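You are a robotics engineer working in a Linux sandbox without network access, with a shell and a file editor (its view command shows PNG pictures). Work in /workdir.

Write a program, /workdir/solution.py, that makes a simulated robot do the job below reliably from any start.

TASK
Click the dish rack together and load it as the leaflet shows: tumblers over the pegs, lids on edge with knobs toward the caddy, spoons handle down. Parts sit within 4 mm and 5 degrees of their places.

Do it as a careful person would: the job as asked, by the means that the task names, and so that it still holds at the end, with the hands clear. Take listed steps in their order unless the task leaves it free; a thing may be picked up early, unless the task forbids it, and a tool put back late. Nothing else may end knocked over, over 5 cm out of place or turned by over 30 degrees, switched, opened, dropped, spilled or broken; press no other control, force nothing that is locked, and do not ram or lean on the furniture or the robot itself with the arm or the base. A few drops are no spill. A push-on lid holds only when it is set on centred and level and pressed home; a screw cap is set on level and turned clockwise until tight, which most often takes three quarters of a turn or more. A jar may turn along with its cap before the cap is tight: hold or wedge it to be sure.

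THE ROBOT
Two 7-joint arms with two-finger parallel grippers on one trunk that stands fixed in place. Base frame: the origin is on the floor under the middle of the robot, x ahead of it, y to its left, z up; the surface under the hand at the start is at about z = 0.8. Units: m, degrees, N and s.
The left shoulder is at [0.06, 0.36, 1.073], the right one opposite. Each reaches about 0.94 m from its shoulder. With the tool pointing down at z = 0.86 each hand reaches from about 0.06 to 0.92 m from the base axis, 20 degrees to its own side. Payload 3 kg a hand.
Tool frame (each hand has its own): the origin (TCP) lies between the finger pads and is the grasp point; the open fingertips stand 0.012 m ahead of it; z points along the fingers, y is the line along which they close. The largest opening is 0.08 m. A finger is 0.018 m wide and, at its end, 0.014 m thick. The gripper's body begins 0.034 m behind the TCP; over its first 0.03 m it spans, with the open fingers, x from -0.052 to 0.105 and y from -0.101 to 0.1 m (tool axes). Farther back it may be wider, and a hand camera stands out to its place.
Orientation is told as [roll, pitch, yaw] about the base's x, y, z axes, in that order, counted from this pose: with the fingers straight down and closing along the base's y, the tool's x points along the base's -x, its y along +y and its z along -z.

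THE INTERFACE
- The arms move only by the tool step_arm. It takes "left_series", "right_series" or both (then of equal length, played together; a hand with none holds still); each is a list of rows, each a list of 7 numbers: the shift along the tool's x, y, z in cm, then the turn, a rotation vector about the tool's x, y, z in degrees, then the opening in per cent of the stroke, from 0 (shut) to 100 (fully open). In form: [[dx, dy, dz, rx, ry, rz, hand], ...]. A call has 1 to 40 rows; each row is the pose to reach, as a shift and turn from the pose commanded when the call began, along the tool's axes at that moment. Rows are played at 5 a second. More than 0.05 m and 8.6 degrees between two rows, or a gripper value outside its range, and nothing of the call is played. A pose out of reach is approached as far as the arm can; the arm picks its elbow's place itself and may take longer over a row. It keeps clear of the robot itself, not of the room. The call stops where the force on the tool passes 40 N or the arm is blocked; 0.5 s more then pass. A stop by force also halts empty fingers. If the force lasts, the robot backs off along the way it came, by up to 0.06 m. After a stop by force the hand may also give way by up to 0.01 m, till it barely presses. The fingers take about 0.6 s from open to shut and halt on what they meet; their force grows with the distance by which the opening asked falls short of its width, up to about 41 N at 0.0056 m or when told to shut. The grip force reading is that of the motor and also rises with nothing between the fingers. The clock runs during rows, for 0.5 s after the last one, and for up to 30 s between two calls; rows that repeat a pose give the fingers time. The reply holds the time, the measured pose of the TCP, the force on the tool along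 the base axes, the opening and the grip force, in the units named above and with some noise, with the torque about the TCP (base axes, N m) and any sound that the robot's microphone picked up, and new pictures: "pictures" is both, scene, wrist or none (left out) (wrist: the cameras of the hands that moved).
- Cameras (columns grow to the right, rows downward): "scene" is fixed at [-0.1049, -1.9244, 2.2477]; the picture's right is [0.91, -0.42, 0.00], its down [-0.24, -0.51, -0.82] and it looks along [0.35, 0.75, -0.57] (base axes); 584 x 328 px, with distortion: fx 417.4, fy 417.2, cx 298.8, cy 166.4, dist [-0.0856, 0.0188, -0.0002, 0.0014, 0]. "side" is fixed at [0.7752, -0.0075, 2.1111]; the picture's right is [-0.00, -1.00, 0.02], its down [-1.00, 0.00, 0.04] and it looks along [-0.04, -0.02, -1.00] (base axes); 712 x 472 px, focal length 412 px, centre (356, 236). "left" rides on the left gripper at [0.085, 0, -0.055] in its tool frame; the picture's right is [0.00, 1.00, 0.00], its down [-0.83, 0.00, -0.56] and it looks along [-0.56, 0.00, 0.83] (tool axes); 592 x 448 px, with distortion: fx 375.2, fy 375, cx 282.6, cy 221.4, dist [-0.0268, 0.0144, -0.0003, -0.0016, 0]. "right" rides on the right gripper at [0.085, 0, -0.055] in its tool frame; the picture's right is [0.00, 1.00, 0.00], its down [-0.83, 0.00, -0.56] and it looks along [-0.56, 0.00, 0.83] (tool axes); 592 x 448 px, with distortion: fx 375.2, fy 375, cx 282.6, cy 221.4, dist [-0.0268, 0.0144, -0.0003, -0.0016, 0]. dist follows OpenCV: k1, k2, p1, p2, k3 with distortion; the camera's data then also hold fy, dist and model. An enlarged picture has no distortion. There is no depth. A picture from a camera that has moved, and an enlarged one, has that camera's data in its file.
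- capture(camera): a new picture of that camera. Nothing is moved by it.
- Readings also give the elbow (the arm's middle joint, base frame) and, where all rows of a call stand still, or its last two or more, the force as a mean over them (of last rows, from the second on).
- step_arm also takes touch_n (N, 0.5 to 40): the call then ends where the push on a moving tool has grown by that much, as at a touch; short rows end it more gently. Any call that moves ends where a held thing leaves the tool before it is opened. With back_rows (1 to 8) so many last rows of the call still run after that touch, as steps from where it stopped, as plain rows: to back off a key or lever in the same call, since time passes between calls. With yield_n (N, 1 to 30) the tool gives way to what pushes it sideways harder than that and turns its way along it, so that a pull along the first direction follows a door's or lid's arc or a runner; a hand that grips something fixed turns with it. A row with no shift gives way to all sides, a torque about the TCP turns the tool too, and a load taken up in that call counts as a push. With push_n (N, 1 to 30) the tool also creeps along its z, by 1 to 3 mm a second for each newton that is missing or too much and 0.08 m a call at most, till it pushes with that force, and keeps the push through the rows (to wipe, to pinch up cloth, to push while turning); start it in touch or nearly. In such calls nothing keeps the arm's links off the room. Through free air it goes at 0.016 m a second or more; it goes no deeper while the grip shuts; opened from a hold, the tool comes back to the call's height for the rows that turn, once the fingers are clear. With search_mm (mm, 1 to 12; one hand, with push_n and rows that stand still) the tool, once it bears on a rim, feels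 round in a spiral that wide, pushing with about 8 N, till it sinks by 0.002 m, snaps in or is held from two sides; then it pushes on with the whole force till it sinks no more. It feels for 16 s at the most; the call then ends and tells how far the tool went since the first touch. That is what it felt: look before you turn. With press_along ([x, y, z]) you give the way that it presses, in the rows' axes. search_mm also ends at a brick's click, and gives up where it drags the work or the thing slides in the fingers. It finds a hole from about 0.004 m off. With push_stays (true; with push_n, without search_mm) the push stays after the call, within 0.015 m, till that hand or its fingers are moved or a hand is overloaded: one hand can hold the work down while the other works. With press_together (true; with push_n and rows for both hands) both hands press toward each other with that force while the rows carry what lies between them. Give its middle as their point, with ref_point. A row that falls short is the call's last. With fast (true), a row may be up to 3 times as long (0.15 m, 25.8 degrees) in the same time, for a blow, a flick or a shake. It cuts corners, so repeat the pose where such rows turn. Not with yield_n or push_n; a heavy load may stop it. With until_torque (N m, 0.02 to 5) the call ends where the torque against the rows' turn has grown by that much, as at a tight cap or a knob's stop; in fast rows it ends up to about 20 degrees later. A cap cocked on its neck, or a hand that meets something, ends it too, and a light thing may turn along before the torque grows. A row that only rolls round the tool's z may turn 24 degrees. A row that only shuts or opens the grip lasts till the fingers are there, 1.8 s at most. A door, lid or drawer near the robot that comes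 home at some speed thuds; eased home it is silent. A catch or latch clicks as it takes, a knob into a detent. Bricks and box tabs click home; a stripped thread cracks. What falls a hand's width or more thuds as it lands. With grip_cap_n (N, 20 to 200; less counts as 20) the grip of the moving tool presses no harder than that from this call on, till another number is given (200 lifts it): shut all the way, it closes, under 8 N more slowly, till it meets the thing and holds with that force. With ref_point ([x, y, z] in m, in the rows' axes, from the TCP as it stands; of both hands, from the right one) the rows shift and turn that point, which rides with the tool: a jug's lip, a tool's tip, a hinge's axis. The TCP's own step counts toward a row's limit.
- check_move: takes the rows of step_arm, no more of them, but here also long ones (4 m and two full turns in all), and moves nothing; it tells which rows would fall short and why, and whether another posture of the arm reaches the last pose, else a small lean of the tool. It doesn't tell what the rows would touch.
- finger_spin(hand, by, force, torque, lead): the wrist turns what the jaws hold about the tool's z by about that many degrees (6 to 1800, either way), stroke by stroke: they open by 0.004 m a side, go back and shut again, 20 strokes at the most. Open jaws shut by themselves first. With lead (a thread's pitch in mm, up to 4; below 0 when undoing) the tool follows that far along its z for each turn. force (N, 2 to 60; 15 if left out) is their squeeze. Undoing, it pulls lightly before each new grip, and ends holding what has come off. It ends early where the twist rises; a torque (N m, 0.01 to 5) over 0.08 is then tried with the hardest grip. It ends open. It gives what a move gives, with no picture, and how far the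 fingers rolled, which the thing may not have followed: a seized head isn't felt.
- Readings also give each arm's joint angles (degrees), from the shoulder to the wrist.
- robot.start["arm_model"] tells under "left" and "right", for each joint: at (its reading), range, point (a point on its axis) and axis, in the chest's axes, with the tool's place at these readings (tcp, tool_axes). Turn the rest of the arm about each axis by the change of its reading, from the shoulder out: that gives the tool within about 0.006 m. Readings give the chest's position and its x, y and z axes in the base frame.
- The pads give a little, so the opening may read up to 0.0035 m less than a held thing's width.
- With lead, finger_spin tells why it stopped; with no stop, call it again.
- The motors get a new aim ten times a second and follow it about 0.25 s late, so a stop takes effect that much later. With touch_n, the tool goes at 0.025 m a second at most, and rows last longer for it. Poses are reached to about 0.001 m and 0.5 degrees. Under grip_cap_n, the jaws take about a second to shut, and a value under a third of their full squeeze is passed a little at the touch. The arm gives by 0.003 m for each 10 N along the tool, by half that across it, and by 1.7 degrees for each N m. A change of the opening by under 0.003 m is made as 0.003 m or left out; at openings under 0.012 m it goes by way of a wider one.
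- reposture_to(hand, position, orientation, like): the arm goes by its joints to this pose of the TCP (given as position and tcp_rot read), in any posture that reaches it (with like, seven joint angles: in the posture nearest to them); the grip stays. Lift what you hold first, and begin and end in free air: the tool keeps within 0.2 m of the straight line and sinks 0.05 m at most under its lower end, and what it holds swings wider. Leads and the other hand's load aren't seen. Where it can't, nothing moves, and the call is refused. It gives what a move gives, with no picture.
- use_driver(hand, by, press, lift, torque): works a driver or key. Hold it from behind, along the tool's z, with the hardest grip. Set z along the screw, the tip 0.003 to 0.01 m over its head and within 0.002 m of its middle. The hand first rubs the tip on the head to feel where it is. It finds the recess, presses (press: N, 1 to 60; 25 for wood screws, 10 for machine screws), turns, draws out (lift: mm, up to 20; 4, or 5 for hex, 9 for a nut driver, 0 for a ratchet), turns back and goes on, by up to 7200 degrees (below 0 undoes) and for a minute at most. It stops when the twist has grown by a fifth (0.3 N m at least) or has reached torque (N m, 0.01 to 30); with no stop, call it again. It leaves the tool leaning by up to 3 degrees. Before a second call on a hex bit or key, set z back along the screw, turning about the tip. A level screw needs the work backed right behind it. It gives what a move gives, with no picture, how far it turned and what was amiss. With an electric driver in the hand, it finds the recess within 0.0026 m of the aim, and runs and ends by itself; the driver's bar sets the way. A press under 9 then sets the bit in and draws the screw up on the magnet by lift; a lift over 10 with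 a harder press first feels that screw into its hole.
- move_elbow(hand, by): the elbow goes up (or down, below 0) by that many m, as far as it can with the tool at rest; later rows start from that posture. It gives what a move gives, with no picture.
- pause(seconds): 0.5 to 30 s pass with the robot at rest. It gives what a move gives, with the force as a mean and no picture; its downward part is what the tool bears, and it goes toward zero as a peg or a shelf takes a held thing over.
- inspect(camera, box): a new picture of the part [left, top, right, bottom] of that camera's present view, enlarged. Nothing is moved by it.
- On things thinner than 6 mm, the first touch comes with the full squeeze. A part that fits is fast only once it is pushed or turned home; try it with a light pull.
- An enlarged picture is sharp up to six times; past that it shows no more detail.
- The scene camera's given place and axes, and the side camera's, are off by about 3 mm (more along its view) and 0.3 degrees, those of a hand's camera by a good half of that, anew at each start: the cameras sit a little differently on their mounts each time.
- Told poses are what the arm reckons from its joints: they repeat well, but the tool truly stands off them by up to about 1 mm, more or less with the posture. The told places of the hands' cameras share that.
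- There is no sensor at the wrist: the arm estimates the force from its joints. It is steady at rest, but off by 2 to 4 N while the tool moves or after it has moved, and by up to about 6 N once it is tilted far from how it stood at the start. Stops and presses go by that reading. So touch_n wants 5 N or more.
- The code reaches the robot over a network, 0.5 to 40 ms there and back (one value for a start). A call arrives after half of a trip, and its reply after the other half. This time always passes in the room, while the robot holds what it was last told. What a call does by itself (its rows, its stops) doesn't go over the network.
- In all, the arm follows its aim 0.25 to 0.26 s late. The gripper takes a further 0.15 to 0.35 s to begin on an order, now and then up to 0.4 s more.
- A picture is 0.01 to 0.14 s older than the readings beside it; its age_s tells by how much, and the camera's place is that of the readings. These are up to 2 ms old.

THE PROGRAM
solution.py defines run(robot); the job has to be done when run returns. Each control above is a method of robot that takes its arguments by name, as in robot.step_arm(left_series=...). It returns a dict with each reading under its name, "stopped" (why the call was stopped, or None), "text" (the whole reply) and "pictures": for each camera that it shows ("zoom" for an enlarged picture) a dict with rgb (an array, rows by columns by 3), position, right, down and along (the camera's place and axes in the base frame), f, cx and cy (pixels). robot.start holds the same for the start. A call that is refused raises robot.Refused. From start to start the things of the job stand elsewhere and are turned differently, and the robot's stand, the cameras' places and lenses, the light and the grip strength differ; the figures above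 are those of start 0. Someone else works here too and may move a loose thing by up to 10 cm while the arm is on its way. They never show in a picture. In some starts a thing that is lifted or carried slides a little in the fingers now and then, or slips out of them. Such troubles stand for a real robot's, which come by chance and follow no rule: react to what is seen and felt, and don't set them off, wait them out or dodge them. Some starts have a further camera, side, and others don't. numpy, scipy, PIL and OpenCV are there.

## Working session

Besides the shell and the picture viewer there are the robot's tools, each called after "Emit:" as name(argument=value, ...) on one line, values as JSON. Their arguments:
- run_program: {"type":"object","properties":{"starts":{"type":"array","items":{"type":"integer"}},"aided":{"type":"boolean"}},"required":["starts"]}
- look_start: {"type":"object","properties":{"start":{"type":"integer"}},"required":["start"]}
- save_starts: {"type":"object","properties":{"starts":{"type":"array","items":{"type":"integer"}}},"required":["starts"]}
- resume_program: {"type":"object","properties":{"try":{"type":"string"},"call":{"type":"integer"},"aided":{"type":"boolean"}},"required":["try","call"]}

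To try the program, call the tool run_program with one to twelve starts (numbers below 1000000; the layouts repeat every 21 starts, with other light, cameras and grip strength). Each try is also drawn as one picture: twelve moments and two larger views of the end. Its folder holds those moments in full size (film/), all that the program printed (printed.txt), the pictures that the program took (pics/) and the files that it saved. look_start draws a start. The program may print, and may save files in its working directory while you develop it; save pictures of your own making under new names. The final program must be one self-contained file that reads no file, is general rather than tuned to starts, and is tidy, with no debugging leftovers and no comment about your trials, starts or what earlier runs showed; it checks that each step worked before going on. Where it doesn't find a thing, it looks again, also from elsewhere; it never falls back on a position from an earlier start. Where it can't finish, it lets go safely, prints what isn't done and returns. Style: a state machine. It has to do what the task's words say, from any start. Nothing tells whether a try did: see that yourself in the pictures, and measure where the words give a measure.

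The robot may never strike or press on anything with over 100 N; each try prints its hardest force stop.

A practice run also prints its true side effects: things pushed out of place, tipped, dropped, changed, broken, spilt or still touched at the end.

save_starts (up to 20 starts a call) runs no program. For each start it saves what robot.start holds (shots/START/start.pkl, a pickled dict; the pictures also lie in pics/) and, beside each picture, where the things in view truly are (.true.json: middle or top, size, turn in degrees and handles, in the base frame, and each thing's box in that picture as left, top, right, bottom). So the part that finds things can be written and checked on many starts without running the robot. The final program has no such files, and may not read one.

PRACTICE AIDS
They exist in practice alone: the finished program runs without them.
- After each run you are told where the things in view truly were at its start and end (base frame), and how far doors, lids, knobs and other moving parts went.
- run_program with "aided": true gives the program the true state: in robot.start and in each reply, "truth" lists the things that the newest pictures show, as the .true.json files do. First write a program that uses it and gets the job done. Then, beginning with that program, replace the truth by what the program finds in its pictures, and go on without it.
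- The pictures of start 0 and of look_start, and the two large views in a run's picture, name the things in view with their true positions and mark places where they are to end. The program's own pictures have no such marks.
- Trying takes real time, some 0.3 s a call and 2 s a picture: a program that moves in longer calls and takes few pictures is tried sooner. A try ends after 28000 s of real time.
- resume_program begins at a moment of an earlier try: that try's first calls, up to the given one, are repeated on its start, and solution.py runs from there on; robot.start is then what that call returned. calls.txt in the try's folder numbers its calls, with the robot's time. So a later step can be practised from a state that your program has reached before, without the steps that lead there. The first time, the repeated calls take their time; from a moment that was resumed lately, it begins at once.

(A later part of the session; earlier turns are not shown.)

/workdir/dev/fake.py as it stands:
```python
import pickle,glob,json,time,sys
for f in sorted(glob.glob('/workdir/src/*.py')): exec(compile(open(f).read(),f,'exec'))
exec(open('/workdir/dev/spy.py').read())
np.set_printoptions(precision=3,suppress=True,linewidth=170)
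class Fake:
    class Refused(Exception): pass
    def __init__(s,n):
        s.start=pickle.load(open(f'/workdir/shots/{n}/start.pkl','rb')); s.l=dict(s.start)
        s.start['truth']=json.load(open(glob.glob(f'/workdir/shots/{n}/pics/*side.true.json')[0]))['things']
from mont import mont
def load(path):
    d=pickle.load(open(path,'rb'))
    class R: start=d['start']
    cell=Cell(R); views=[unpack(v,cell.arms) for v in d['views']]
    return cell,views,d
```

Emit:
run_program(starts=[0,2,7,11,13,17], aided=false)

```text
start 0: the program ran to its end; ended at 268 s after 187 calls; force stops 0; side effects: none; picture: runs/044_start0/film.png
truly, at the start (base frame, m): rack base middle [0.881, -0.001, 0.829], turned -80.0 degrees; small tumbler middle [0.469, -0.372, 0.844], turned -93.0 degrees; small tumbler middle [0.465, -0.477, 0.844], turned -93.0 degrees; small tumbler middle [0.46, -0.582, 0.844], turned -93.0 degrees; small tumbler middle [0.564, -0.376, 0.844], turned -93.0 degrees; small tumbler middle [0.56, -0.481, 0.844], turned -93.0 degrees; small tumbler middle [0.555, -0.586, 0.844], turned -93.0 degrees; rack basket middle [0.877, 0.356, 0.837], turned -93.0 degrees; large washed lid middle [0.858, -0.404, 0.823], turned -93.0 degrees; large washed lid middle [0.85, -0.589, 0.823], turned -93.0 degrees; small washed lid middle [0.691, -0.432, 0.823], turned -83.0 degrees; small washed lid middle [0.686, -0.594, 0.823], turned 11.0 degrees; spoon caddy middle [0.5, 0.463, 0.842], turned 51.0 degrees; red-handled spoon middle [0.528, 0.023, 0.805], turned 96.0 degrees; red-handled spoon middle [0.484, -0.047, 0.805], turned 91.0 degrees; red-handled spoon middle [0.545, -0.102, 0.805], turned 94.0 degrees
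truly, at the end (base frame, m): rack base middle [0.761, -0.009, 0.829], turned -180.0 degrees; small tumbler middle [0.469, -0.372, 0.844], turned -93.0 degrees; small tumbler middle [0.465, -0.477, 0.844], turned -93.0 degrees; small tumbler middle [0.46, -0.582, 0.844], turned -93.0 degrees; small tumbler middle [0.564, -0.376, 0.844], turned -93.0 degrees; small tumbler middle [0.56, -0.481, 0.844], turned -93.0 degrees; small tumbler middle [0.555, -0.586, 0.844], turned -93.0 degrees; rack basket middle [0.762, -0.01, 0.979], turned -180.0 degrees; large washed lid middle [0.858, -0.404, 0.823], turned -93.0 degrees; large washed lid middle [0.85, -0.589, 0.823], turned -93.0 degrees; small washed lid middle [0.691, -0.432, 0.823], turned -83.0 degrees; small washed lid middle [0.686, -0.594, 0.823], turned 11.0 degrees; spoon caddy middle [0.5, 0.463, 0.842], turned 51.0 degrees; red-handled spoon middle [0.528, 0.023, 0.805], turned 96.0 degrees; red-handled spoon middle [0.484, -0.047, 0.805], turned 91.0 degrees; red-handled spoon middle [0.545, -0.102, 0.805], turned 94.0 degrees
survey 1 missing []
Not done: tumbler 1, tumbler 2, tumbler 3, tumbler 4, tumbler 5, tumbler 6, lid 1, lid 2, lid 3, lid 4, caddy, spoon 1, spoon 2, spoon 3, spoon 4, spoon 5
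calls 187 sim 267.9 real 402

start 2: the program ran to its end; ended at 278 s after 188 calls; force stops 0; side effects: none; picture: runs/044_start2/film.png
truly, at the start (base frame, m): rack base middle [0.745, -0.072, 0.829], turned 171.0 degrees; small tumbler middle [0.46, -0.369, 0.844], turned -91.0 degrees; small tumbler middle [0.458, -0.474, 0.844], turned -91.0 degrees; small tumbler middle [0.456, -0.579, 0.844], turned -91.0 degrees; small tumbler middle [0.555, -0.371, 0.844], turned -91.0 degrees; small tumbler middle [0.553, -0.476, 0.844], turned -91.0 degrees; small tumbler middle [0.551, -0.581, 0.844], turned -91.0 degrees; rack basket middle [0.904, 0.353, 0.837], turned -160.0 degrees; large washed lid middle [0.849, -0.391, 0.823], turned -91.0 degrees; large washed lid middle [0.846, -0.576, 0.823], turned -91.0 degrees; small washed lid middle [0.679, -0.393, 0.823], turned -91.0 degrees; small washed lid middle [0.684, -0.633, 0.823], turned 10.0 degrees; spoon caddy middle [0.606, 0.473, 0.842], turned 0.0 degrees; red-handled spoon middle [0.486, 0.096, 0.805], turned 83.0 degrees; red-handled spoon middle [0.512, 0.024, 0.805], turned 95.0 degrees; red-handled spoon middle [0.512, -0.044, 0.805], turned 89.0 degrees
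truly, at the end (base frame, m): rack base middle [0.76, -0.079, 0.829], turned 180.0 degrees; small tumbler middle [0.46, -0.369, 0.844], turned -91.0 degrees; small tumbler middle [0.458, -0.474, 0.844], turned -91.0 degrees; small tumbler middle [0.456, -0.579, 0.844], turned -91.0 degrees; small tumbler middle [0.555, -0.371, 0.844], turned -91.0 degrees; small tumbler middle [0.553, -0.476, 0.844], turned -91.0 degrees; small tumbler middle [0.551, -0.581, 0.844], turned -91.0 degrees; rack basket middle [0.761, -0.078, 0.979], turned 180.0 degrees; large washed lid middle [0.849, -0.391, 0.823], turned -91.0 degrees; large washed lid middle [0.846, -0.576, 0.823], turned -91.0 degrees; small washed lid middle [0.679, -0.393, 0.823], turned -91.0 degrees; small washed lid middle [0.684, -0.633, 0.823], turned 10.0 degrees; spoon caddy middle [0.606, 0.473, 0.842], turned 0.0 degrees; red-handled spoon middle [0.486, 0.096, 0.805], turned 83.0 degrees; red-handled spoon middle [0.512, 0.024, 0.805], turned 95.0 degrees; red-handled spoon middle [0.512, -0.044, 0.805], turned 89.0 degrees
survey 1 missing []
Not done: tumbler 1, tumbler 2, tumbler 3, tumbler 4, tumbler 5, tumbler 6, lid 1, lid 2, lid 3, lid 4, caddy, spoon 1, spoon 2, spoon 3, spoon 4, spoon 5
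calls 188 sim 278.3 real 437

start 7: the program ran to its end; ended at 944 s after 579 calls; force stops 0; side effects: none; picture: runs/044_start7/film.png
truly, at the start (base frame, m): rack base middle [0.881, -0.051, 0.829], turned 87.0 degrees; small tumbler middle [0.469, -0.415, 0.844], turned -88.0 degrees; small tumbler middle [0.473, -0.52, 0.844], turned -88.0 degrees; small tumbler middle [0.477, -0.625, 0.844], turned -88.0 degrees; small tumbler middle [0.564, -0.411, 0.844], turned -88.0 degrees; small tumbler middle [0.568, -0.516, 0.844], turned -88.0 degrees; small tumbler middle [0.572, -0.621, 0.844], turned -88.0 degrees; rack basket middle [0.844, 0.265, 0.837], turned 104.0 degrees; large washed lid middle [0.86, -0.415, 0.823], turned -88.0 degrees; large washed lid middle [0.867, -0.6, 0.823], turned -88.0 degrees; small washed lid middle [0.69, -0.427, 0.823], turned -88.0 degrees; small washed lid middle [0.696, -0.592, 0.823], turned -88.0 degrees; spoon caddy middle [0.506, 0.419, 0.842], turned -63.0 degrees; red-handled spoon middle [0.512, 0.03, 0.805], turned 90.0 degrees; red-handled spoon middle [0.52, -0.027, 0.805], turned 84.0 degrees; red-handled spoon middle [0.543, -0.098, 0.805], turned 100.0 degrees
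truly, at the end (base frame, m): rack base middle [0.771, -0.09, 0.829], turned 8.0 degrees; small tumbler middle [0.469, -0.415, 0.844], turned -88.0 degrees; small tumbler middle [0.473, -0.52, 0.844], turned -88.0 degrees; small tumbler middle [0.477, -0.625, 0.844], turned -88.0 degrees; small tumbler middle [0.564, -0.411, 0.844], turned -88.0 degrees; small tumbler middle [0.568, -0.516, 0.844], turned -88.0 degrees; small tumbler middle [0.572, -0.621, 0.844], turned -88.0 degrees; rack basket middle [0.844, 0.272, 0.837], turned 101.0 degrees; large washed lid middle [0.86, -0.415, 0.823], turned -88.0 degrees; large washed lid middle [0.867, -0.6, 0.823], turned -88.0 degrees; small washed lid middle [0.69, -0.427, 0.823], turned -88.0 degrees; small washed lid middle [0.696, -0.592, 0.823], turned -88.0 degrees; spoon caddy middle [0.506, 0.419, 0.842], turned -63.0 degrees; red-handled spoon middle [0.512, 0.03, 0.805], turned 90.0 degrees; red-handled spoon middle [0.52, -0.027, 0.805], turned 84.0 degrees; red-handled spoon middle [0.543, -0.098, 0.805], turned 100.0 degrees
survey 1 missing []
#151 basket hand_over: there is no room for the right arm
survey 2 missing []
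#216 basket hand_over: there is no room for the right arm
survey 3 missing []
#281 basket hand_over: there is no room for the right arm
survey 4 missing []
#343 basket hand_over: there is no room for the right arm
survey 5 missing []
#408 basket hand_over: there is no room for the right arm
survey 6 missing []
#472 basket hand_over: there is no room for the right arm
survey 7 missing []
#534 basket hand_over: there is no room for the right arm
Not done: tumbler 1, tumbler 2, tumbler 3, tumbler 4, tumbler 5, tumbler 6, basket, lid 1, lid 2, lid 3, lid 4, caddy, spoon 1, spoon 2, spoon 3, spoon 4, spoon 5
calls 548 sim 944.3 real 1048

start 11: the program ran to its end; ended at 269 s after 179 calls; force stops 0; side effects: none; picture: runs/044_start11/film.png
truly, at the start (base frame, m): rack base middle [0.785, -0.135, 0.829], turned -172.0 degrees; small tumbler middle [0.47, -0.467, 0.844], turned -88.0 degrees; small tumbler middle [0.473, -0.572, 0.844], turned -88.0 degrees; small tumbler middle [0.477, -0.677, 0.844], turned -88.0 degrees; small tumbler middle [0.565, -0.464, 0.844], turned -88.0 degrees; small tumbler middle [0.568, -0.569, 0.844], turned -88.0 degrees; small tumbler middle [0.572, -0.674, 0.844], turned -88.0 degrees; rack basket middle [0.899, 0.313, 0.837], turned -84.0 degrees; large washed lid middle [0.86, -0.469, 0.823], turned -88.0 degrees; large washed lid middle [0.866, -0.654, 0.823], turned -88.0 degrees; small washed lid middle [0.687, -0.45, 0.823], turned 70.0 degrees; small washed lid middle [0.689, -0.623, 0.823], turned -102.0 degrees; spoon caddy middle [0.576, 0.383, 0.842], turned -151.0 degrees; red-handled spoon middle [0.525, -0.017, 0.805], turned 101.0 degrees; red-handled spoon middle [0.485, -0.098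, 0.805], turned 87.0 degrees; red-handled spoon middle [0.533, -0.154, 0.805], turned 89.0 degrees
truly, at the end (base frame, m): rack base middle [0.761, -0.101, 0.829], turned -180.0 degrees; small tumbler middle [0.47, -0.467, 0.844], turned -88.0 degrees; small tumbler middle [0.473, -0.572, 0.844], turned -88.0 degrees; small tumbler middle [0.477, -0.677, 0.844], turned -88.0 degrees; small tumbler middle [0.565, -0.464, 0.844], turned -88.0 degrees; small tumbler middle [0.568, -0.569, 0.844], turned -88.0 degrees; small tumbler middle [0.572, -0.674, 0.844], turned -88.0 degrees; rack basket middle [0.762, -0.1, 0.979], turned -180.0 degrees; large washed lid middle [0.86, -0.469, 0.823], turned -88.0 degrees; large washed lid middle [0.866, -0.654, 0.823], turned -88.0 degrees; small washed lid middle [0.687, -0.45, 0.823], turned 70.0 degrees; small washed lid middle [0.689, -0.623, 0.823], turned -102.0 degrees; spoon caddy middle [0.576, 0.383, 0.842], turned -151.0 degrees; red-handled spoon middle [0.525, -0.017, 0.805], turned 101.0 degrees; red-handled spoon middle [0.485, -0.098, 0.805], turned 87.0 degrees; red-handled spoon middle [0.533, -0.154, 0.805], turned 89.0 degrees
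survey 1 missing []
Not done: tumbler 1, tumbler 2, tumbler 3, tumbler 4, tumbler 5, tumbler 6, lid 1, lid 2, lid 3, lid 4, caddy, spoon 1, spoon 2, spoon 3, spoon 4, spoon 5
calls 174 sim 268.7 real 397

start 13: the program ran to its end; ended at 258 s after 171 calls; force stops 0; side effects: none; picture: runs/044_start13/film.png
truly, at the start (base frame, m): rack base middle [0.756, -0.013, 0.829], turned 6.0 degrees; small tumbler middle [0.453, -0.325, 0.844], turned -88.0 degrees; small tumbler middle [0.456, -0.43, 0.844], turned -88.0 degrees; small tumbler middle [0.459, -0.535, 0.844], turned -88.0 degrees; small tumbler middle [0.548, -0.322, 0.844], turned -88.0 degrees; small tumbler middle [0.551, -0.427, 0.844], turned -88.0 degrees; small tumbler middle [0.554, -0.532, 0.844], turned -88.0 degrees; rack basket middle [0.924, 0.425, 0.837], turned -44.0 degrees; large washed lid middle [0.843, -0.327, 0.823], turned -88.0 degrees; large washed lid middle [0.868, -0.585, 0.823], turned 180.0 degrees; small washed lid middle [0.673, -0.338, 0.823], turned -88.0 degrees; small washed lid middle [0.679, -0.503, 0.823], turned -88.0 degrees; spoon caddy middle [0.424, 0.364, 0.842], turned 93.0 degrees; red-handled spoon middle [0.522, 0.148, 0.805], turned 90.0 degrees; red-handled spoon middle [0.505, 0.091, 0.805], turned 83.0 degrees; red-handled spoon middle [0.495, 0.024, 0.805], turned 94.0 degrees
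truly, at the end (base frame, m): rack base middle [0.763, -0.031, 0.829], turned 0.0 degrees; small tumbler middle [0.453, -0.325, 0.844], turned -88.0 degrees; small tumbler middle [0.456, -0.43, 0.844], turned -88.0 degrees; small tumbler middle [0.459, -0.535, 0.844], turned -88.0 degrees; small tumbler middle [0.548, -0.322, 0.844], turned -88.0 degrees; small tumbler middle [0.551, -0.427, 0.844], turned -88.0 degrees; small tumbler middle [0.554, -0.532, 0.844], turned -88.0 degrees; rack basket middle [0.764, -0.031, 0.979], turned 179.0 degrees; large washed lid middle [0.843, -0.327, 0.823], turned -88.0 degrees; large washed lid middle [0.868, -0.585, 0.823], turned 180.0 degrees; small washed lid middle [0.673, -0.338, 0.823], turned -88.0 degrees; small washed lid middle [0.679, -0.503, 0.823], turned -88.0 degrees; spoon caddy middle [0.424, 0.364, 0.842], turned 93.0 degrees; red-handled spoon middle [0.522, 0.148, 0.805], turned 90.0 degrees; red-handled spoon middle [0.505, 0.091, 0.805], turned 83.0 degrees; red-handled spoon middle [0.495, 0.024, 0.805], turned 94.0 degrees
survey 1 missing []
Not done: tumbler 1, tumbler 2, tumbler 3, tumbler 4, tumbler 5, tumbler 6, lid 1, lid 2, lid 3, lid 4, caddy, spoon 1, spoon 2, spoon 3, spoon 4, spoon 5
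calls 171 sim 258.2 real 377

start 17: the program ran to its end; ended at 233 s after 171 calls; force stops 0; side effects: none; picture: runs/044_start17/film.png
truly, at the start (base frame, m): rack base middle [0.731, -0.092, 0.829], turned 178.0 degrees; small tumbler middle [0.47, -0.387, 0.844], turned -93.0 degrees; small tumbler middle [0.465, -0.492, 0.844], turned -93.0 degrees; small tumbler middle [0.46, -0.597, 0.844], turned -93.0 degrees; small tumbler middle [0.564, -0.392, 0.844], turned -93.0 degrees; small tumbler middle [0.56, -0.497, 0.844], turned -93.0 degrees; small tumbler middle [0.555, -0.601, 0.844], turned -93.0 degrees; rack basket middle [0.869, 0.246, 0.837], turned -96.0 degrees; large washed lid middle [0.858, -0.42, 0.823], turned -93.0 degrees; large washed lid middle [0.85, -0.605, 0.823], turned -93.0 degrees; small washed lid middle [0.688, -0.417, 0.823], turned -93.0 degrees; small washed lid middle [0.681, -0.582, 0.823], turned -93.0 degrees; spoon caddy middle [0.561, 0.446, 0.842], turned -138.0 degrees; red-handled spoon middle [0.49, 0.03, 0.805], turned 78.0 degrees; red-handled spoon middle [0.511, -0.048, 0.805], turned 90.0 degrees; red-handled spoon middle [0.501, -0.104, 0.805], turned 85.0 degrees
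truly, at the end (base frame, m): rack base middle [0.76, -0.089, 0.829], turned -180.0 degrees; small tumbler middle [0.47, -0.387, 0.844], turned -93.0 degrees; small tumbler middle [0.465, -0.492, 0.844], turned -93.0 degrees; small tumbler middle [0.46, -0.597, 0.844], turned -93.0 degrees; small tumbler middle [0.564, -0.392, 0.844], turned -93.0 degrees; small tumbler middle [0.56, -0.497, 0.844], turned -93.0 degrees; small tumbler middle [0.555, -0.601, 0.844], turned -93.0 degrees; rack basket middle [0.76, -0.09, 0.979], turned -180.0 degrees; large washed lid middle [0.858, -0.42, 0.823], turned -93.0 degrees; large washed lid middle [0.85, -0.605, 0.823], turned -93.0 degrees; small washed lid middle [0.688, -0.417, 0.823], turned -93.0 degrees; small washed lid middle [0.681, -0.582, 0.823], turned -93.0 degrees; spoon caddy middle [0.561, 0.446, 0.842], turned -138.0 degrees; red-handled spoon middle [0.49, 0.03, 0.805], turned 78.0 degrees; red-handled spoon middle [0.511, -0.048, 0.805], turned 90.0 degrees; red-handled spoon middle [0.501, -0.104, 0.805], turned 85.0 degrees
survey 1 missing []
Not done: tumbler 1, tumbler 2, tumbler 3, tumbler 4, tumbler 5, tumbler 6, lid 1, lid 2, lid 3, lid 4, caddy, spoon 1, spoon 2, spoon 3, spoon 4, spoon 5
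calls 170 sim 233.2 real 374
```

```bash
cd /workdir; ps aux | grep -E "rand.py|sim.py|regress" | grep -v grep; wc -l /tmp/full1.txt; grep -c . /tmp/full1.txt; grep FAIL /tmp/full1.txt; wc -l src/*.py; free -m
```

```text
10 /tmp/full1.txt
10
   106 src/00_head.py
    76 src/10_shapes.py
   334 src/15_parts.py
   535 src/20_vision.py
    99 src/30_kin.py
   330 src/40_arm.py
   624 src/50_job.py
  2104 total
               total        used        free      shared  buff/cache   available
Mem:            3984         532        3091          13         626        3452
Swap:              0           0           0
```

```bash
cd /workdir; sed -n 1,420p src/50_job.py
```

```text
# ---------------------------------------------------------------- choosing moves

DETOUR_COST, HANDOVER_COST = 1.5, 4
HANDS_APART = 0.012


@dataclass
class Move:
    """Which arm takes a thing with which grip, where it leaves it, and the other arm's move if that takes it over.

    That onward move begins aloft.
    """
    cost: float
    arm: Arm
    thing: Thing
    grip: Grip
    start: np.ndarray = None
    take: Visit = None
    end: np.ndarray = None
    leave: Visit = None
    onward: "Move" = None
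    aloft: bool = False

    @property
    def last(self):
        return self.onward.last if self.onward else self


def best(options):
    return min(filter(None, options), key=lambda move: move.cost, default=None)


def first(options):
    return next(filter(None, options), None)


def moves(arm, thing, grips, starts, ends):
    """The cheapest move of one arm to each end that it can reach."""
    found = []
    take_cost, takes = arm.visits(thing, grips, starts)
    usable = np.flatnonzero(np.isfinite(take_cost).any(1))
    if not len(usable):
        return found
    leave_cost, leaves = arm.visits(thing, [grips[g] for g in usable], ends)
    for e in np.flatnonzero(np.isfinite(leave_cost).any(0)):
        found.append(min((Move(take_cost[g, s] + leave_cost[k, e]
                               + (np.abs(takes[g, s].q_loaded - leaves[k, e].q_loaded).max() / 100) ** 2,
                               arm, thing, grips[g], starts[s], takes[g, s], ends[e], leaves[k, e])
                          for k, g in enumerate(usable) if np.isfinite(leave_cost[k, e])
                          for s in np.flatnonzero(np.isfinite(take_cost[g]))), key=lambda move: move.cost))
    return found


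def cheapest(cell, thing, grips, goals, handicap=None):
    """The best move of either arm that brings the thing to one of the goals, or None."""
    starts, ends = thing.kind.alike([thing.T]), thing.kind.alike(goals)
    found = [move for arm in cell.arms for move in moves(arm, thing, grips, starts, ends)]
    for move in found:
        move.cost += handicap(move.end) if handicap else 0
    return best(found)


def halts(arm, thing, grips, places):
    """For each grip that serves the thing at one of the places, a move that begins and ends there; cheapest first."""
    places = thing.kind.alike(places)
    costs, visits = arm.visits(thing, grips, places)
    found = [Move(costs[g, p], arm, thing, grips[g], places[p], visits[g, p], places[p], visits[g, p])
             for g, p in enumerate(costs.argmin(1)) if np.isfinite(costs[g, p])]
    return sorted(found, key=lambda move: move.cost)


def parking(cell, thing):
    """Free places on the table, the roomiest and nearest to both arms first."""
    places = np.array([pose(x, y, TABLE, rz=yaw) @ rest.T for x in np.arange(0.46, 1.0, 0.025)
                       for y in np.arange(-0.28, 0.45, 0.025) for rest in thing.kind.rests
                       for yaw in range(0, rest.yaws[-1] + 1, 30)])
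    room = np.concatenate([cell.room(thing, some) for some in np.array_split(places, 60)])
    order = np.argsort(norm(places[:, :2, 3] - (0.62, 0.1), axis=1) - 10 * room)
    return places[order[room[order] > 0.012]]


def refuge(cell, move):
    """A move that begins where the load of this one can be put: back where it stood or, if it lay, at a free place."""
    kind = move.thing.kind
    free = parking(cell, move.thing)[:60] if kind.steady and Thing(kind, move.start).fallen else ()
    return len(free) and first(halts(move.arm, move.thing, [move.grip], free)) or (None if move.aloft else move)


def by_way_of_table(cell, thing, goals):
    """The first of two moves that bring a thing to a goal by setting it down in between, with the cost of both."""
    kind = thing.kind
    grips = [*kind.grips, *(kind.spares if thing.fallen else ())]
    there, onward = ([found for arm in cell.arms if (found := halts(arm, thing, *end))]
                     for end in ((grips, [thing.T]), (kind.grips, goals)))
    if not (there and onward and kind.steady):
        return None

    def costs(options, places):
        total = np.vstack([found[0].arm.visits(thing, [move.grip for move in found], kind.alike(places))[0]
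                           + [[move.cost] for move in found] for found in options])
        return total.reshape(len(total), len(places), -1).min((0, 2))

    places, batch = parking(cell, thing), 4000 // (len(kind.grips) * len(kind.twins))
    least, place = np.inf, None
    for k in range(0, min(len(places), 40 * batch), batch):
        if least < 5 + k / batch:
            break
        some = places[k:k + batch]
        total = costs(there, some)
        if np.isfinite(total).any():
            total[np.isfinite(total)] += costs(onward, some[np.isfinite(total)])
        if total.min() < least:
            least, place = total.min(), some[total.argmin()]
    move = None if place is None else cheapest(cell, thing, grips, [place])
    return move and replace(move, cost=least + DETOUR_COST)


def meeting(giving, taking, twin):
    """Join a move of one arm to a move of the other in free air, where the thing counts as turned by twin."""
    rng, thing, cell = np.random.default_rng(0), giving.thing, giving.arm.cell
    tools = np.array([giving.grip.T, twin @ taking.grip.T])
    aims = [(0.3, -2 * move.arm.chain.shoulder[1], -0.6) for move in (giving, taking)]
    spots = rng.uniform((0.52, -0.25, 0.96), (0.72, 0.3, 1.26), (300, 3))
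    spots = spots[cell.gaps(spots[:, None], 0.09, [thing]) > 0.03][:48]
    places = np.array([pose(*spot) for spot in spots])
    for place in places:
        aimed = Rotation.align_vectors(unit(rng.normal(aims, 0.4)), rng.normal(tools[:, :3, 2], 0.01))
        place[:3, :3] = aimed[0].as_matrix()
    places = places @ pose(*-thing.kind.solid.middle)
    total, visits = 8 * (spots[:, 2] - TABLE) + 30 * np.maximum(0.62 - spots[:, 0], 0), []
    for move, T in zip((giving, taking), tools):
        cost, found = move.arm.holds(thing, move.grip, places @ T)
        total, visits = total + move.cost + cost, [*visits, found]
    for k in np.argsort(total)[:np.isfinite(total).sum()]:
        links, radii = giving.arm.body(visits[0][k].q_loaded)
        others, sizes = taking.arm.body(visits[1][k].q_loaded)
        gaps = cdist(links[0], others[0]) - radii[:, None] - sizes
        skin, arms = carry(places[k], thing.kind.solid.skin), np.vstack([links[0, len(HAND):], others[0, len(HAND):]])
        if min(gaps[len(HAND):].min(), gaps[:, len(HAND):].min(), cdist(skin, arms).min() - radii[-1],
               cell.gaps(skin, 0.0, [thing])) > 0.03:
            return replace(giving, cost=total[k] + HANDOVER_COST, end=places[k], leave=visits[0][k],
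                           onward=replace(taking, start=places[k] @ twin, take=visits[1][k], aloft=True))
    return None


def relays(givings, takings):
    """Moves that begin as one of givings and go on, in the other hand, as one of takings."""
    def swept(grip, twin):
        centres, radii = hand_balls(np.array([twin @ grip.T @ pose(z=-back) for back in (0, 0.04)]), grip.opening)
        return centres.reshape(-1, 3), np.tile(radii, 2)

    pairs = []
    for giving, taking in itertools.product(givings, takings):
        own, radii = swept(giving.grip, pose())
        gap, turn = max(((cdist(own, swept(taking.grip, pose(rz=turn))[0]) - radii[:, None] - radii).min(), turn)
                        for turn in giving.thing.kind.twins)
        if gap > HANDS_APART:
            pairs.append((giving.cost + taking.cost + 0.03 / gap, giving, taking, pose(rz=turn)))
    return list(filter(None, (meeting(*pair) for _, *pair in sorted(pairs, key=lambda pair: pair[0])[:20])))


def by_way_of_hand(cell, thing, goals):
    """The first of the moves that bring a thing to a goal by passing it to the other hand, and back if need be."""
    grips = [*thing.kind.grips, *thing.kind.spares]
    firsts = {arm: halts(arm, thing, grips, [thing.T]) for arm in cell.arms}
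    lasts = {arm: halts(arm, thing, thing.kind.grips, goals)[:3] for arm in cell.arms}
    once = best(move for arm in cell.arms for move in relays(firsts[arm], lasts[arm.other]))
    return once or best(move for arm in cell.arms if firsts[arm] for move in relays(
        firsts[arm][:10], relays([Move(grip.cost, arm.other, thing, grip) for grip in grips], lasts[arm][:1])))


def way_round(cell, thing, goals, needed):
    """The best detour. Only a fallen thing, or one that has no other way, is passed from hand to hand."""
    parked = by_way_of_table(cell, thing, goals)
    return best([parked, by_way_of_hand(cell, thing, goals)]) if thing.fallen or needed and not parked else parked


def rack_places(cell, base):
    """Where the base can stand so that the arms reach every seat, and a handicap for such a pose."""
    def handicap(T):
        return (((T[0, 3] - 0.76) / 0.02) ** 2 + ((T[1, 3] + 0.1) / 0.06) ** 2 + (wrap(heading(T), 180) / 8) ** 2
                + 4 * math.exp(-cell.room(base, T[None])[0] / 0.012))

    places = np.array([pose(x, y, TABLE, rz=yaw) for x in np.arange(0.73, 0.805, 0.01)
                       for y in np.arange(-0.22, 0.01, 0.01) for yaw in range(-12, 13, 4)])
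    places = places[cell.room(base, places) > 0.004]
    if not len(places):
        raise Trouble("there is no room for the rack")
    return sorted(places, key=handicap)[:12], handicap


# ---------------------------------------------------------------- the job

SURVEY = {
    "left": [((0.50, 0.38), 0.46, 0, 72, 0), ((0.86, 0.33), 0.50, 10, 60, 180), ((0.83, 0.08), 0.50, -25, 58, 0),
             ((0.52, 0.02), 0.44, -80, 68, 0), ((0.56, 0.20), 0.46, 0, 86, 0), ((0.68, 0.36), 0.44, 35, 66, 60)],
    "right": [((0.52, -0.62), 0.46, 0, 72, 0), ((0.80, -0.55), 0.48, -10, 60, 180), ((0.83, -0.18), 0.50, 25, 58, 0),
              ((0.52, -0.15), 0.44, 80, 68, 0), ((0.56, -0.40), 0.46, 0, 86, 0), ((0.62, -0.60), 0.44, -60, 66, 0)],
}
SEARCH_ORDER = (BASE, BASKET, SMALL_LID, LARGE_LID, SPOON, CADDY, PANEL, TUMBLER)
STANDING_SLACK = (0.004, 0.004, 0.0005, 0.3, 0.3, 3)
HELD_SLACK = (0.003, 0.0012, 0.003, 1, 5, 1)
PASSED_SLACK = (0.004, 0.003, 0.004, 3, 6, 3)
RACK_SLACK = (0.003, 0.003, 0.0012, 0.2, 0.2, 0.8)
SEATED_SLACK = (0.002, 0.002, 0.001, 2, 2, 2)
GROPES = np.array([(0, 0, 0), (0, 0, 0), (0, 1.5, 0), (0, -1.5, 0), (1.5, 0, 0), (-1.5, 0, 0)]) / 1000
MOST_ATTEMPTS, MOST_SURVEYS, MOST_TROUBLES = 7, 16, 20


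class Job:
    """The state machine: each state is a method that returns the next one, or None at the end."""

    def __init__(self, robot):
        self.cell = Cell(robot)
        self.seats = leaflet()
        self.move = self.entry = self.last_seen = None
        self.parks = self.in_doubt = False
        self.surveys = self.troubles = self.jams = 0

    def run(self):
        state = self.survey
        while state:
            try:
                state = state()
            except (Trouble, self.cell.robot.Refused) as trouble:
                print(f"{state.__name__}: {trouble}")
                self.troubles += 1
                state = self.recover if self.troubles < MOST_TROUBLES else self.finish
                if self.troubles > MOST_TROUBLES + 2:
                    break
        undone = [seat.name for seat in self.seats if not seat.thing]
        print("Not done: " + ", ".join(undone) if undone else "The rack is clicked together and loaded.")

    # -- states

    def survey(self):
        """Look over the table with both hands and find the parts whose places aren't known."""
        cell, views = self.cell, self.tour()
        if not self.surveys:
            balance(views, cell.arms)
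            calibrate(views, cell.arms)
        if self.rack:
            frame = [thing for thing in self.rack if thing.kind in (BASE, PANEL, BASKET)]
            match, = fit(views, [Guess(frame, LYING_SLACK)], cell.things, reach=0.016)
            if match.support > 0.4:
                self.shift_rack(match.move)
        doubted = [thing for kind in SEARCH_ORDER for thing in self.loose(kind) if self.in_doubt]
        self.surveys, self.in_doubt = self.surveys + 1, False
        scan = Scan(views, [thing for thing in cell.things if thing not in doubted])
        cell.things = scan.known
        scan.confirm(doubted)
        if not self.find(MAT):
            scan.find_furnishings()
        for kind in SEARCH_ORDER:
            scan.find(kind, self.missing(kind))
        if self.seat.carrier and self.missing(self.seat.kind):
            self.search_seat(scan)
        for kind in SEARCH_ORDER if self.last_seen is not None else ():
            for fall in kind.falls:
                for _ in range(self.missing(kind)):
                    if not scan.find_fallen(kind, fall, self.last_seen):
                        break
        panels = [panel.T for panel in self.loose(PANEL)]
        if len(panels) == 2 and not self.find(HOLDER) and apart(*panels)[0] < 0.08:
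            cell.things.append(Thing(HOLDER, pose(*sum(panels)[:2, 3] / 2, TABLE, rz=heading(panels[0]))))
        complete = self.find(MAT) and not any(self.missing(kind) for kind in SEARCH_ORDER)
        return self.choose if complete or self.surveys % 3 == 0 else self.survey

    def choose(self):
        """Plan a move that brings a thing to the next empty seat, or nearer to it."""
        cell, seat = self.cell, self.seat
        self.move, self.jams = None, 0
        if seat is None or seat.attempts >= MOST_ATTEMPTS or self.surveys > MOST_SURVEYS:
            return self.finish
        loose = self.loose(seat.kind)
        if self.in_doubt or not loose:
            return self.survey
        seat.attempts += 1
        if seat.carrier:
            base = self.rack[0].T
            self.shift_rack(pose(*base[:2, 3], TABLE, rz=heading(base)) @ inv(base))
            goals, handicap = [seat.T @ entry for entry in seat.entries], seat.handicap
        else:
            goals, handicap = rack_places(cell, loose[0])
        loose.sort(key=lambda thing: (self.turn(thing), norm(thing.middle - goals[0][:3, 3])))
        for _, things in itertools.groupby(loose, self.turn):
            things = [thing for thing in things if not self.in_the_way(thing, goals[0])]
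            direct = first(cheapest(cell, thing, seat.kind.grips, goals, handicap) for thing in things)
            awkward = not direct or seat.carrier and direct.cost > 6.5 and not self.parks
            detour = first(way_round(cell, thing, goals, not direct) for thing in things[:1 if direct else None]
                           if awkward)
            self.move = best([direct, detour])
            if self.move:
                break
        else:
            for thing in (thing for thing in loose if thing.fallen):
                self.last_seen = thing.middle[:2]
                cell.things.remove(thing)
            raise Trouble(f"no arm can bring a {seat.kind.name} to its seat")
        self.parks = self.move is detour
        self.entry = seat.carrier and inv(seat.T) @ self.move.last.end
        return self.approach

    def approach(self):
        """Close in on the thing, checking on the way that it is still there."""
        move, arm, thing = self.move, self.move.arm, self.move.thing
        thing.T = move.start
        arm.other.travel(arm.other.home)
        if arm.opening < 0.08:
            arm.set_jaws(0.08)
        arm.travel(move.take.q_empty)
        self.locate(STANDING_SLACK)
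        arm.opening, catch = move.take.grip.opening, move.take.grip.T
        stopped = arm.line(shifted(thing.T @ catch, 0.35 * move.take.way), pace=0.03)["stopped"]
        if not stopped:
            match = settle([arm.look()], thing, self.cell.things, STANDING_SLACK)
            if match.support < 0.25:
                raise Trouble(f"the {thing.kind.name} is no longer where it was")
            thing.T = move.start = match.move @ thing.T
            stopped = arm.line(thing.T @ catch, touch_n=10)["stopped"]
        if stopped and apart(arm.T, thing.T @ catch)[0] > 0.004:
            self.cell.snags.append(thing.T @ catch)
            raise Trouble(f"the hand met something on its way to the {thing.kind.name}")
        return self.grasp

    def grasp(self):
        """Shut the jaws and lift the thing."""
        move, arm, thing = self.move, self.move.arm, self.move.thing
        arm.set_jaws(0.0)
        held, excess = inv(arm.T) @ thing.T, arm.width - move.grip.width
        if move.take.heave.any():
            arm.nudge(move.take.heave, pace=0.012)
            held, excess = inv(move.grip.T), min(arm.width - move.grip.width, 0)
        if abs(excess) > 0.0035:
            self.cell.snags.append(thing.T @ move.take.grip.T)
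            raise Trouble(f"the jaws missed the {thing.kind.name}")
        arm.load, arm.held, arm.grip = thing, held, move.grip
        for height, pace in ((0.01, 0.01), (thing.kind.lift - 0.01, 0.03)):
            if arm.nudge((0, 0, height), pace=pace)["stopped"]:
                raise Trouble(f"the {thing.kind.name} didn't come up")
        return self.carry

    def carry(self):
        """Take the thing to the hover over its new place."""
        self.move.arm.travel(self.move.leave.q_loaded)
        return self.hand_over if self.move.onward else self.align if self.bound_for_rack else self.set_down

    def hand_over(self):
        """Let the other hand take the thing, then open the first one and take it away."""
        move, onward, thing = self.move, self.move.onward, self.move.thing
        giver, taker, twin = move.arm, onward.arm, inv(move.end) @ onward.start
        self.post_watcher(thing.middle)
        self.measure([giver.look(), taker.look()], PASSED_SLACK)
        taker.travel(onward.take.q_empty)
        taker.opening = onward.grip.opening
        for back, options in ((0.35 * thing.kind.hover, {}), (0, {"touch_n": 10})):
            self.measure([taker.look(), giver.look()], PASSED_SLACK)
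            contact = thing.T @ twin @ onward.grip.T @ pose(z=-back)
            if taker.line(contact, pace=0.02, **options)["stopped"] and apart(taker.T, contact)[0] > 0.004:
                raise Trouble(f"the hand met something on its way to the {thing.kind.name}")
        taker.set_jaws(0.0)
        if abs(taker.width - onward.grip.width) > 0.0035:
            raise Trouble(f"the jaws missed the {thing.kind.name}")
        giver.load, taker.load, taker.held, taker.grip = None, thing, inv(taker.T) @ thing.T @ twin, onward.grip
        self.move, self.parks = onward, bool(onward.onward)
        giver.set_jaws(move.grip.opening)
        giver.line(giver.T @ pose(z=-thing.kind.hover), pace=0.025)
        giver.set_jaws(0.08)
        giver.travel(giver.home)
        return self.carry

    def set_down(self):
        """Stand the thing on the table."""
        move, arm = self.move, self.move.arm
        try:
            self.measure([arm.look()])
        except Trouble:
            if not self.in_doubt:
                raise
        landing = shifted(move.end @ move.leave.grip.T, move.leave.heave) @ inv(move.grip.T) @ inv(arm.held)
        arm.line(raised(landing, 0.025), pace=0.02)
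        arm.line(raised(landing, -0.004), pace=0.003, touch_n=7)
        arm.load, move.thing.T = None, move.end
        return self.release

    def align(self):
        """Bring the thing just over its seat, measuring both with the cameras of the two hands."""
        arm, load = self.move.arm, self.move.thing
        skin = carry(load.T, load.kind.solid.skin)
        near = np.vstack([carry(thing.T, thing.kind.solid.skin) for thing in self.landmarks()])
        self.post_watcher((load.middle + carry(self.move.end, load.kind.solid.middle)) / 2,
                          near[np.argsort(cdist(near, skin).min(1))[:40]])
        for _ in range(2):
            self.measure([arm.look(), arm.other.look()])
            if not arm.fits(self.goal @ inv(arm.held)):
                raise Trouble(f"the {load.kind.name} has slid too far in the fingers")
            arm.line(raised(self.goal, load.kind.depth + 0.011) @ inv(arm.held), pace=0.02)
        return self.insert

    def insert(self):
        """Lower the thing into its seat; a panel is pressed till it clicks."""
        arm, seat = self.move.arm, self.seat
        reply = arm.line(self.goal @ inv(arm.held), touch_n=8)
        short = arm.load.T[2, 3] - self.goal[2, 3]
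        if short > 0.01:
            if self.jams + 1 == len(GROPES):
                raise Trouble(f"the {seat.kind.name} doesn't go into its seat")
            self.jams += 1
            arm.nudge((0, 0, seat.kind.lift - short), pace=0.02)
            return self.align
        if seat.kind is PANEL:
            pushes = (arm.nudge((0, 0, -0.002), hold=1) for _ in range(16))
            seat.clicked = any("snap" in reply["text"] for reply in itertools.chain([reply], pushes))
            arm.nudge((0, 0, 0.0003 * max(arm.read("force")[2], 0)))
        arm.load, self.move.thing.T = None, seat.T
        return self.release

    def release(self):
```

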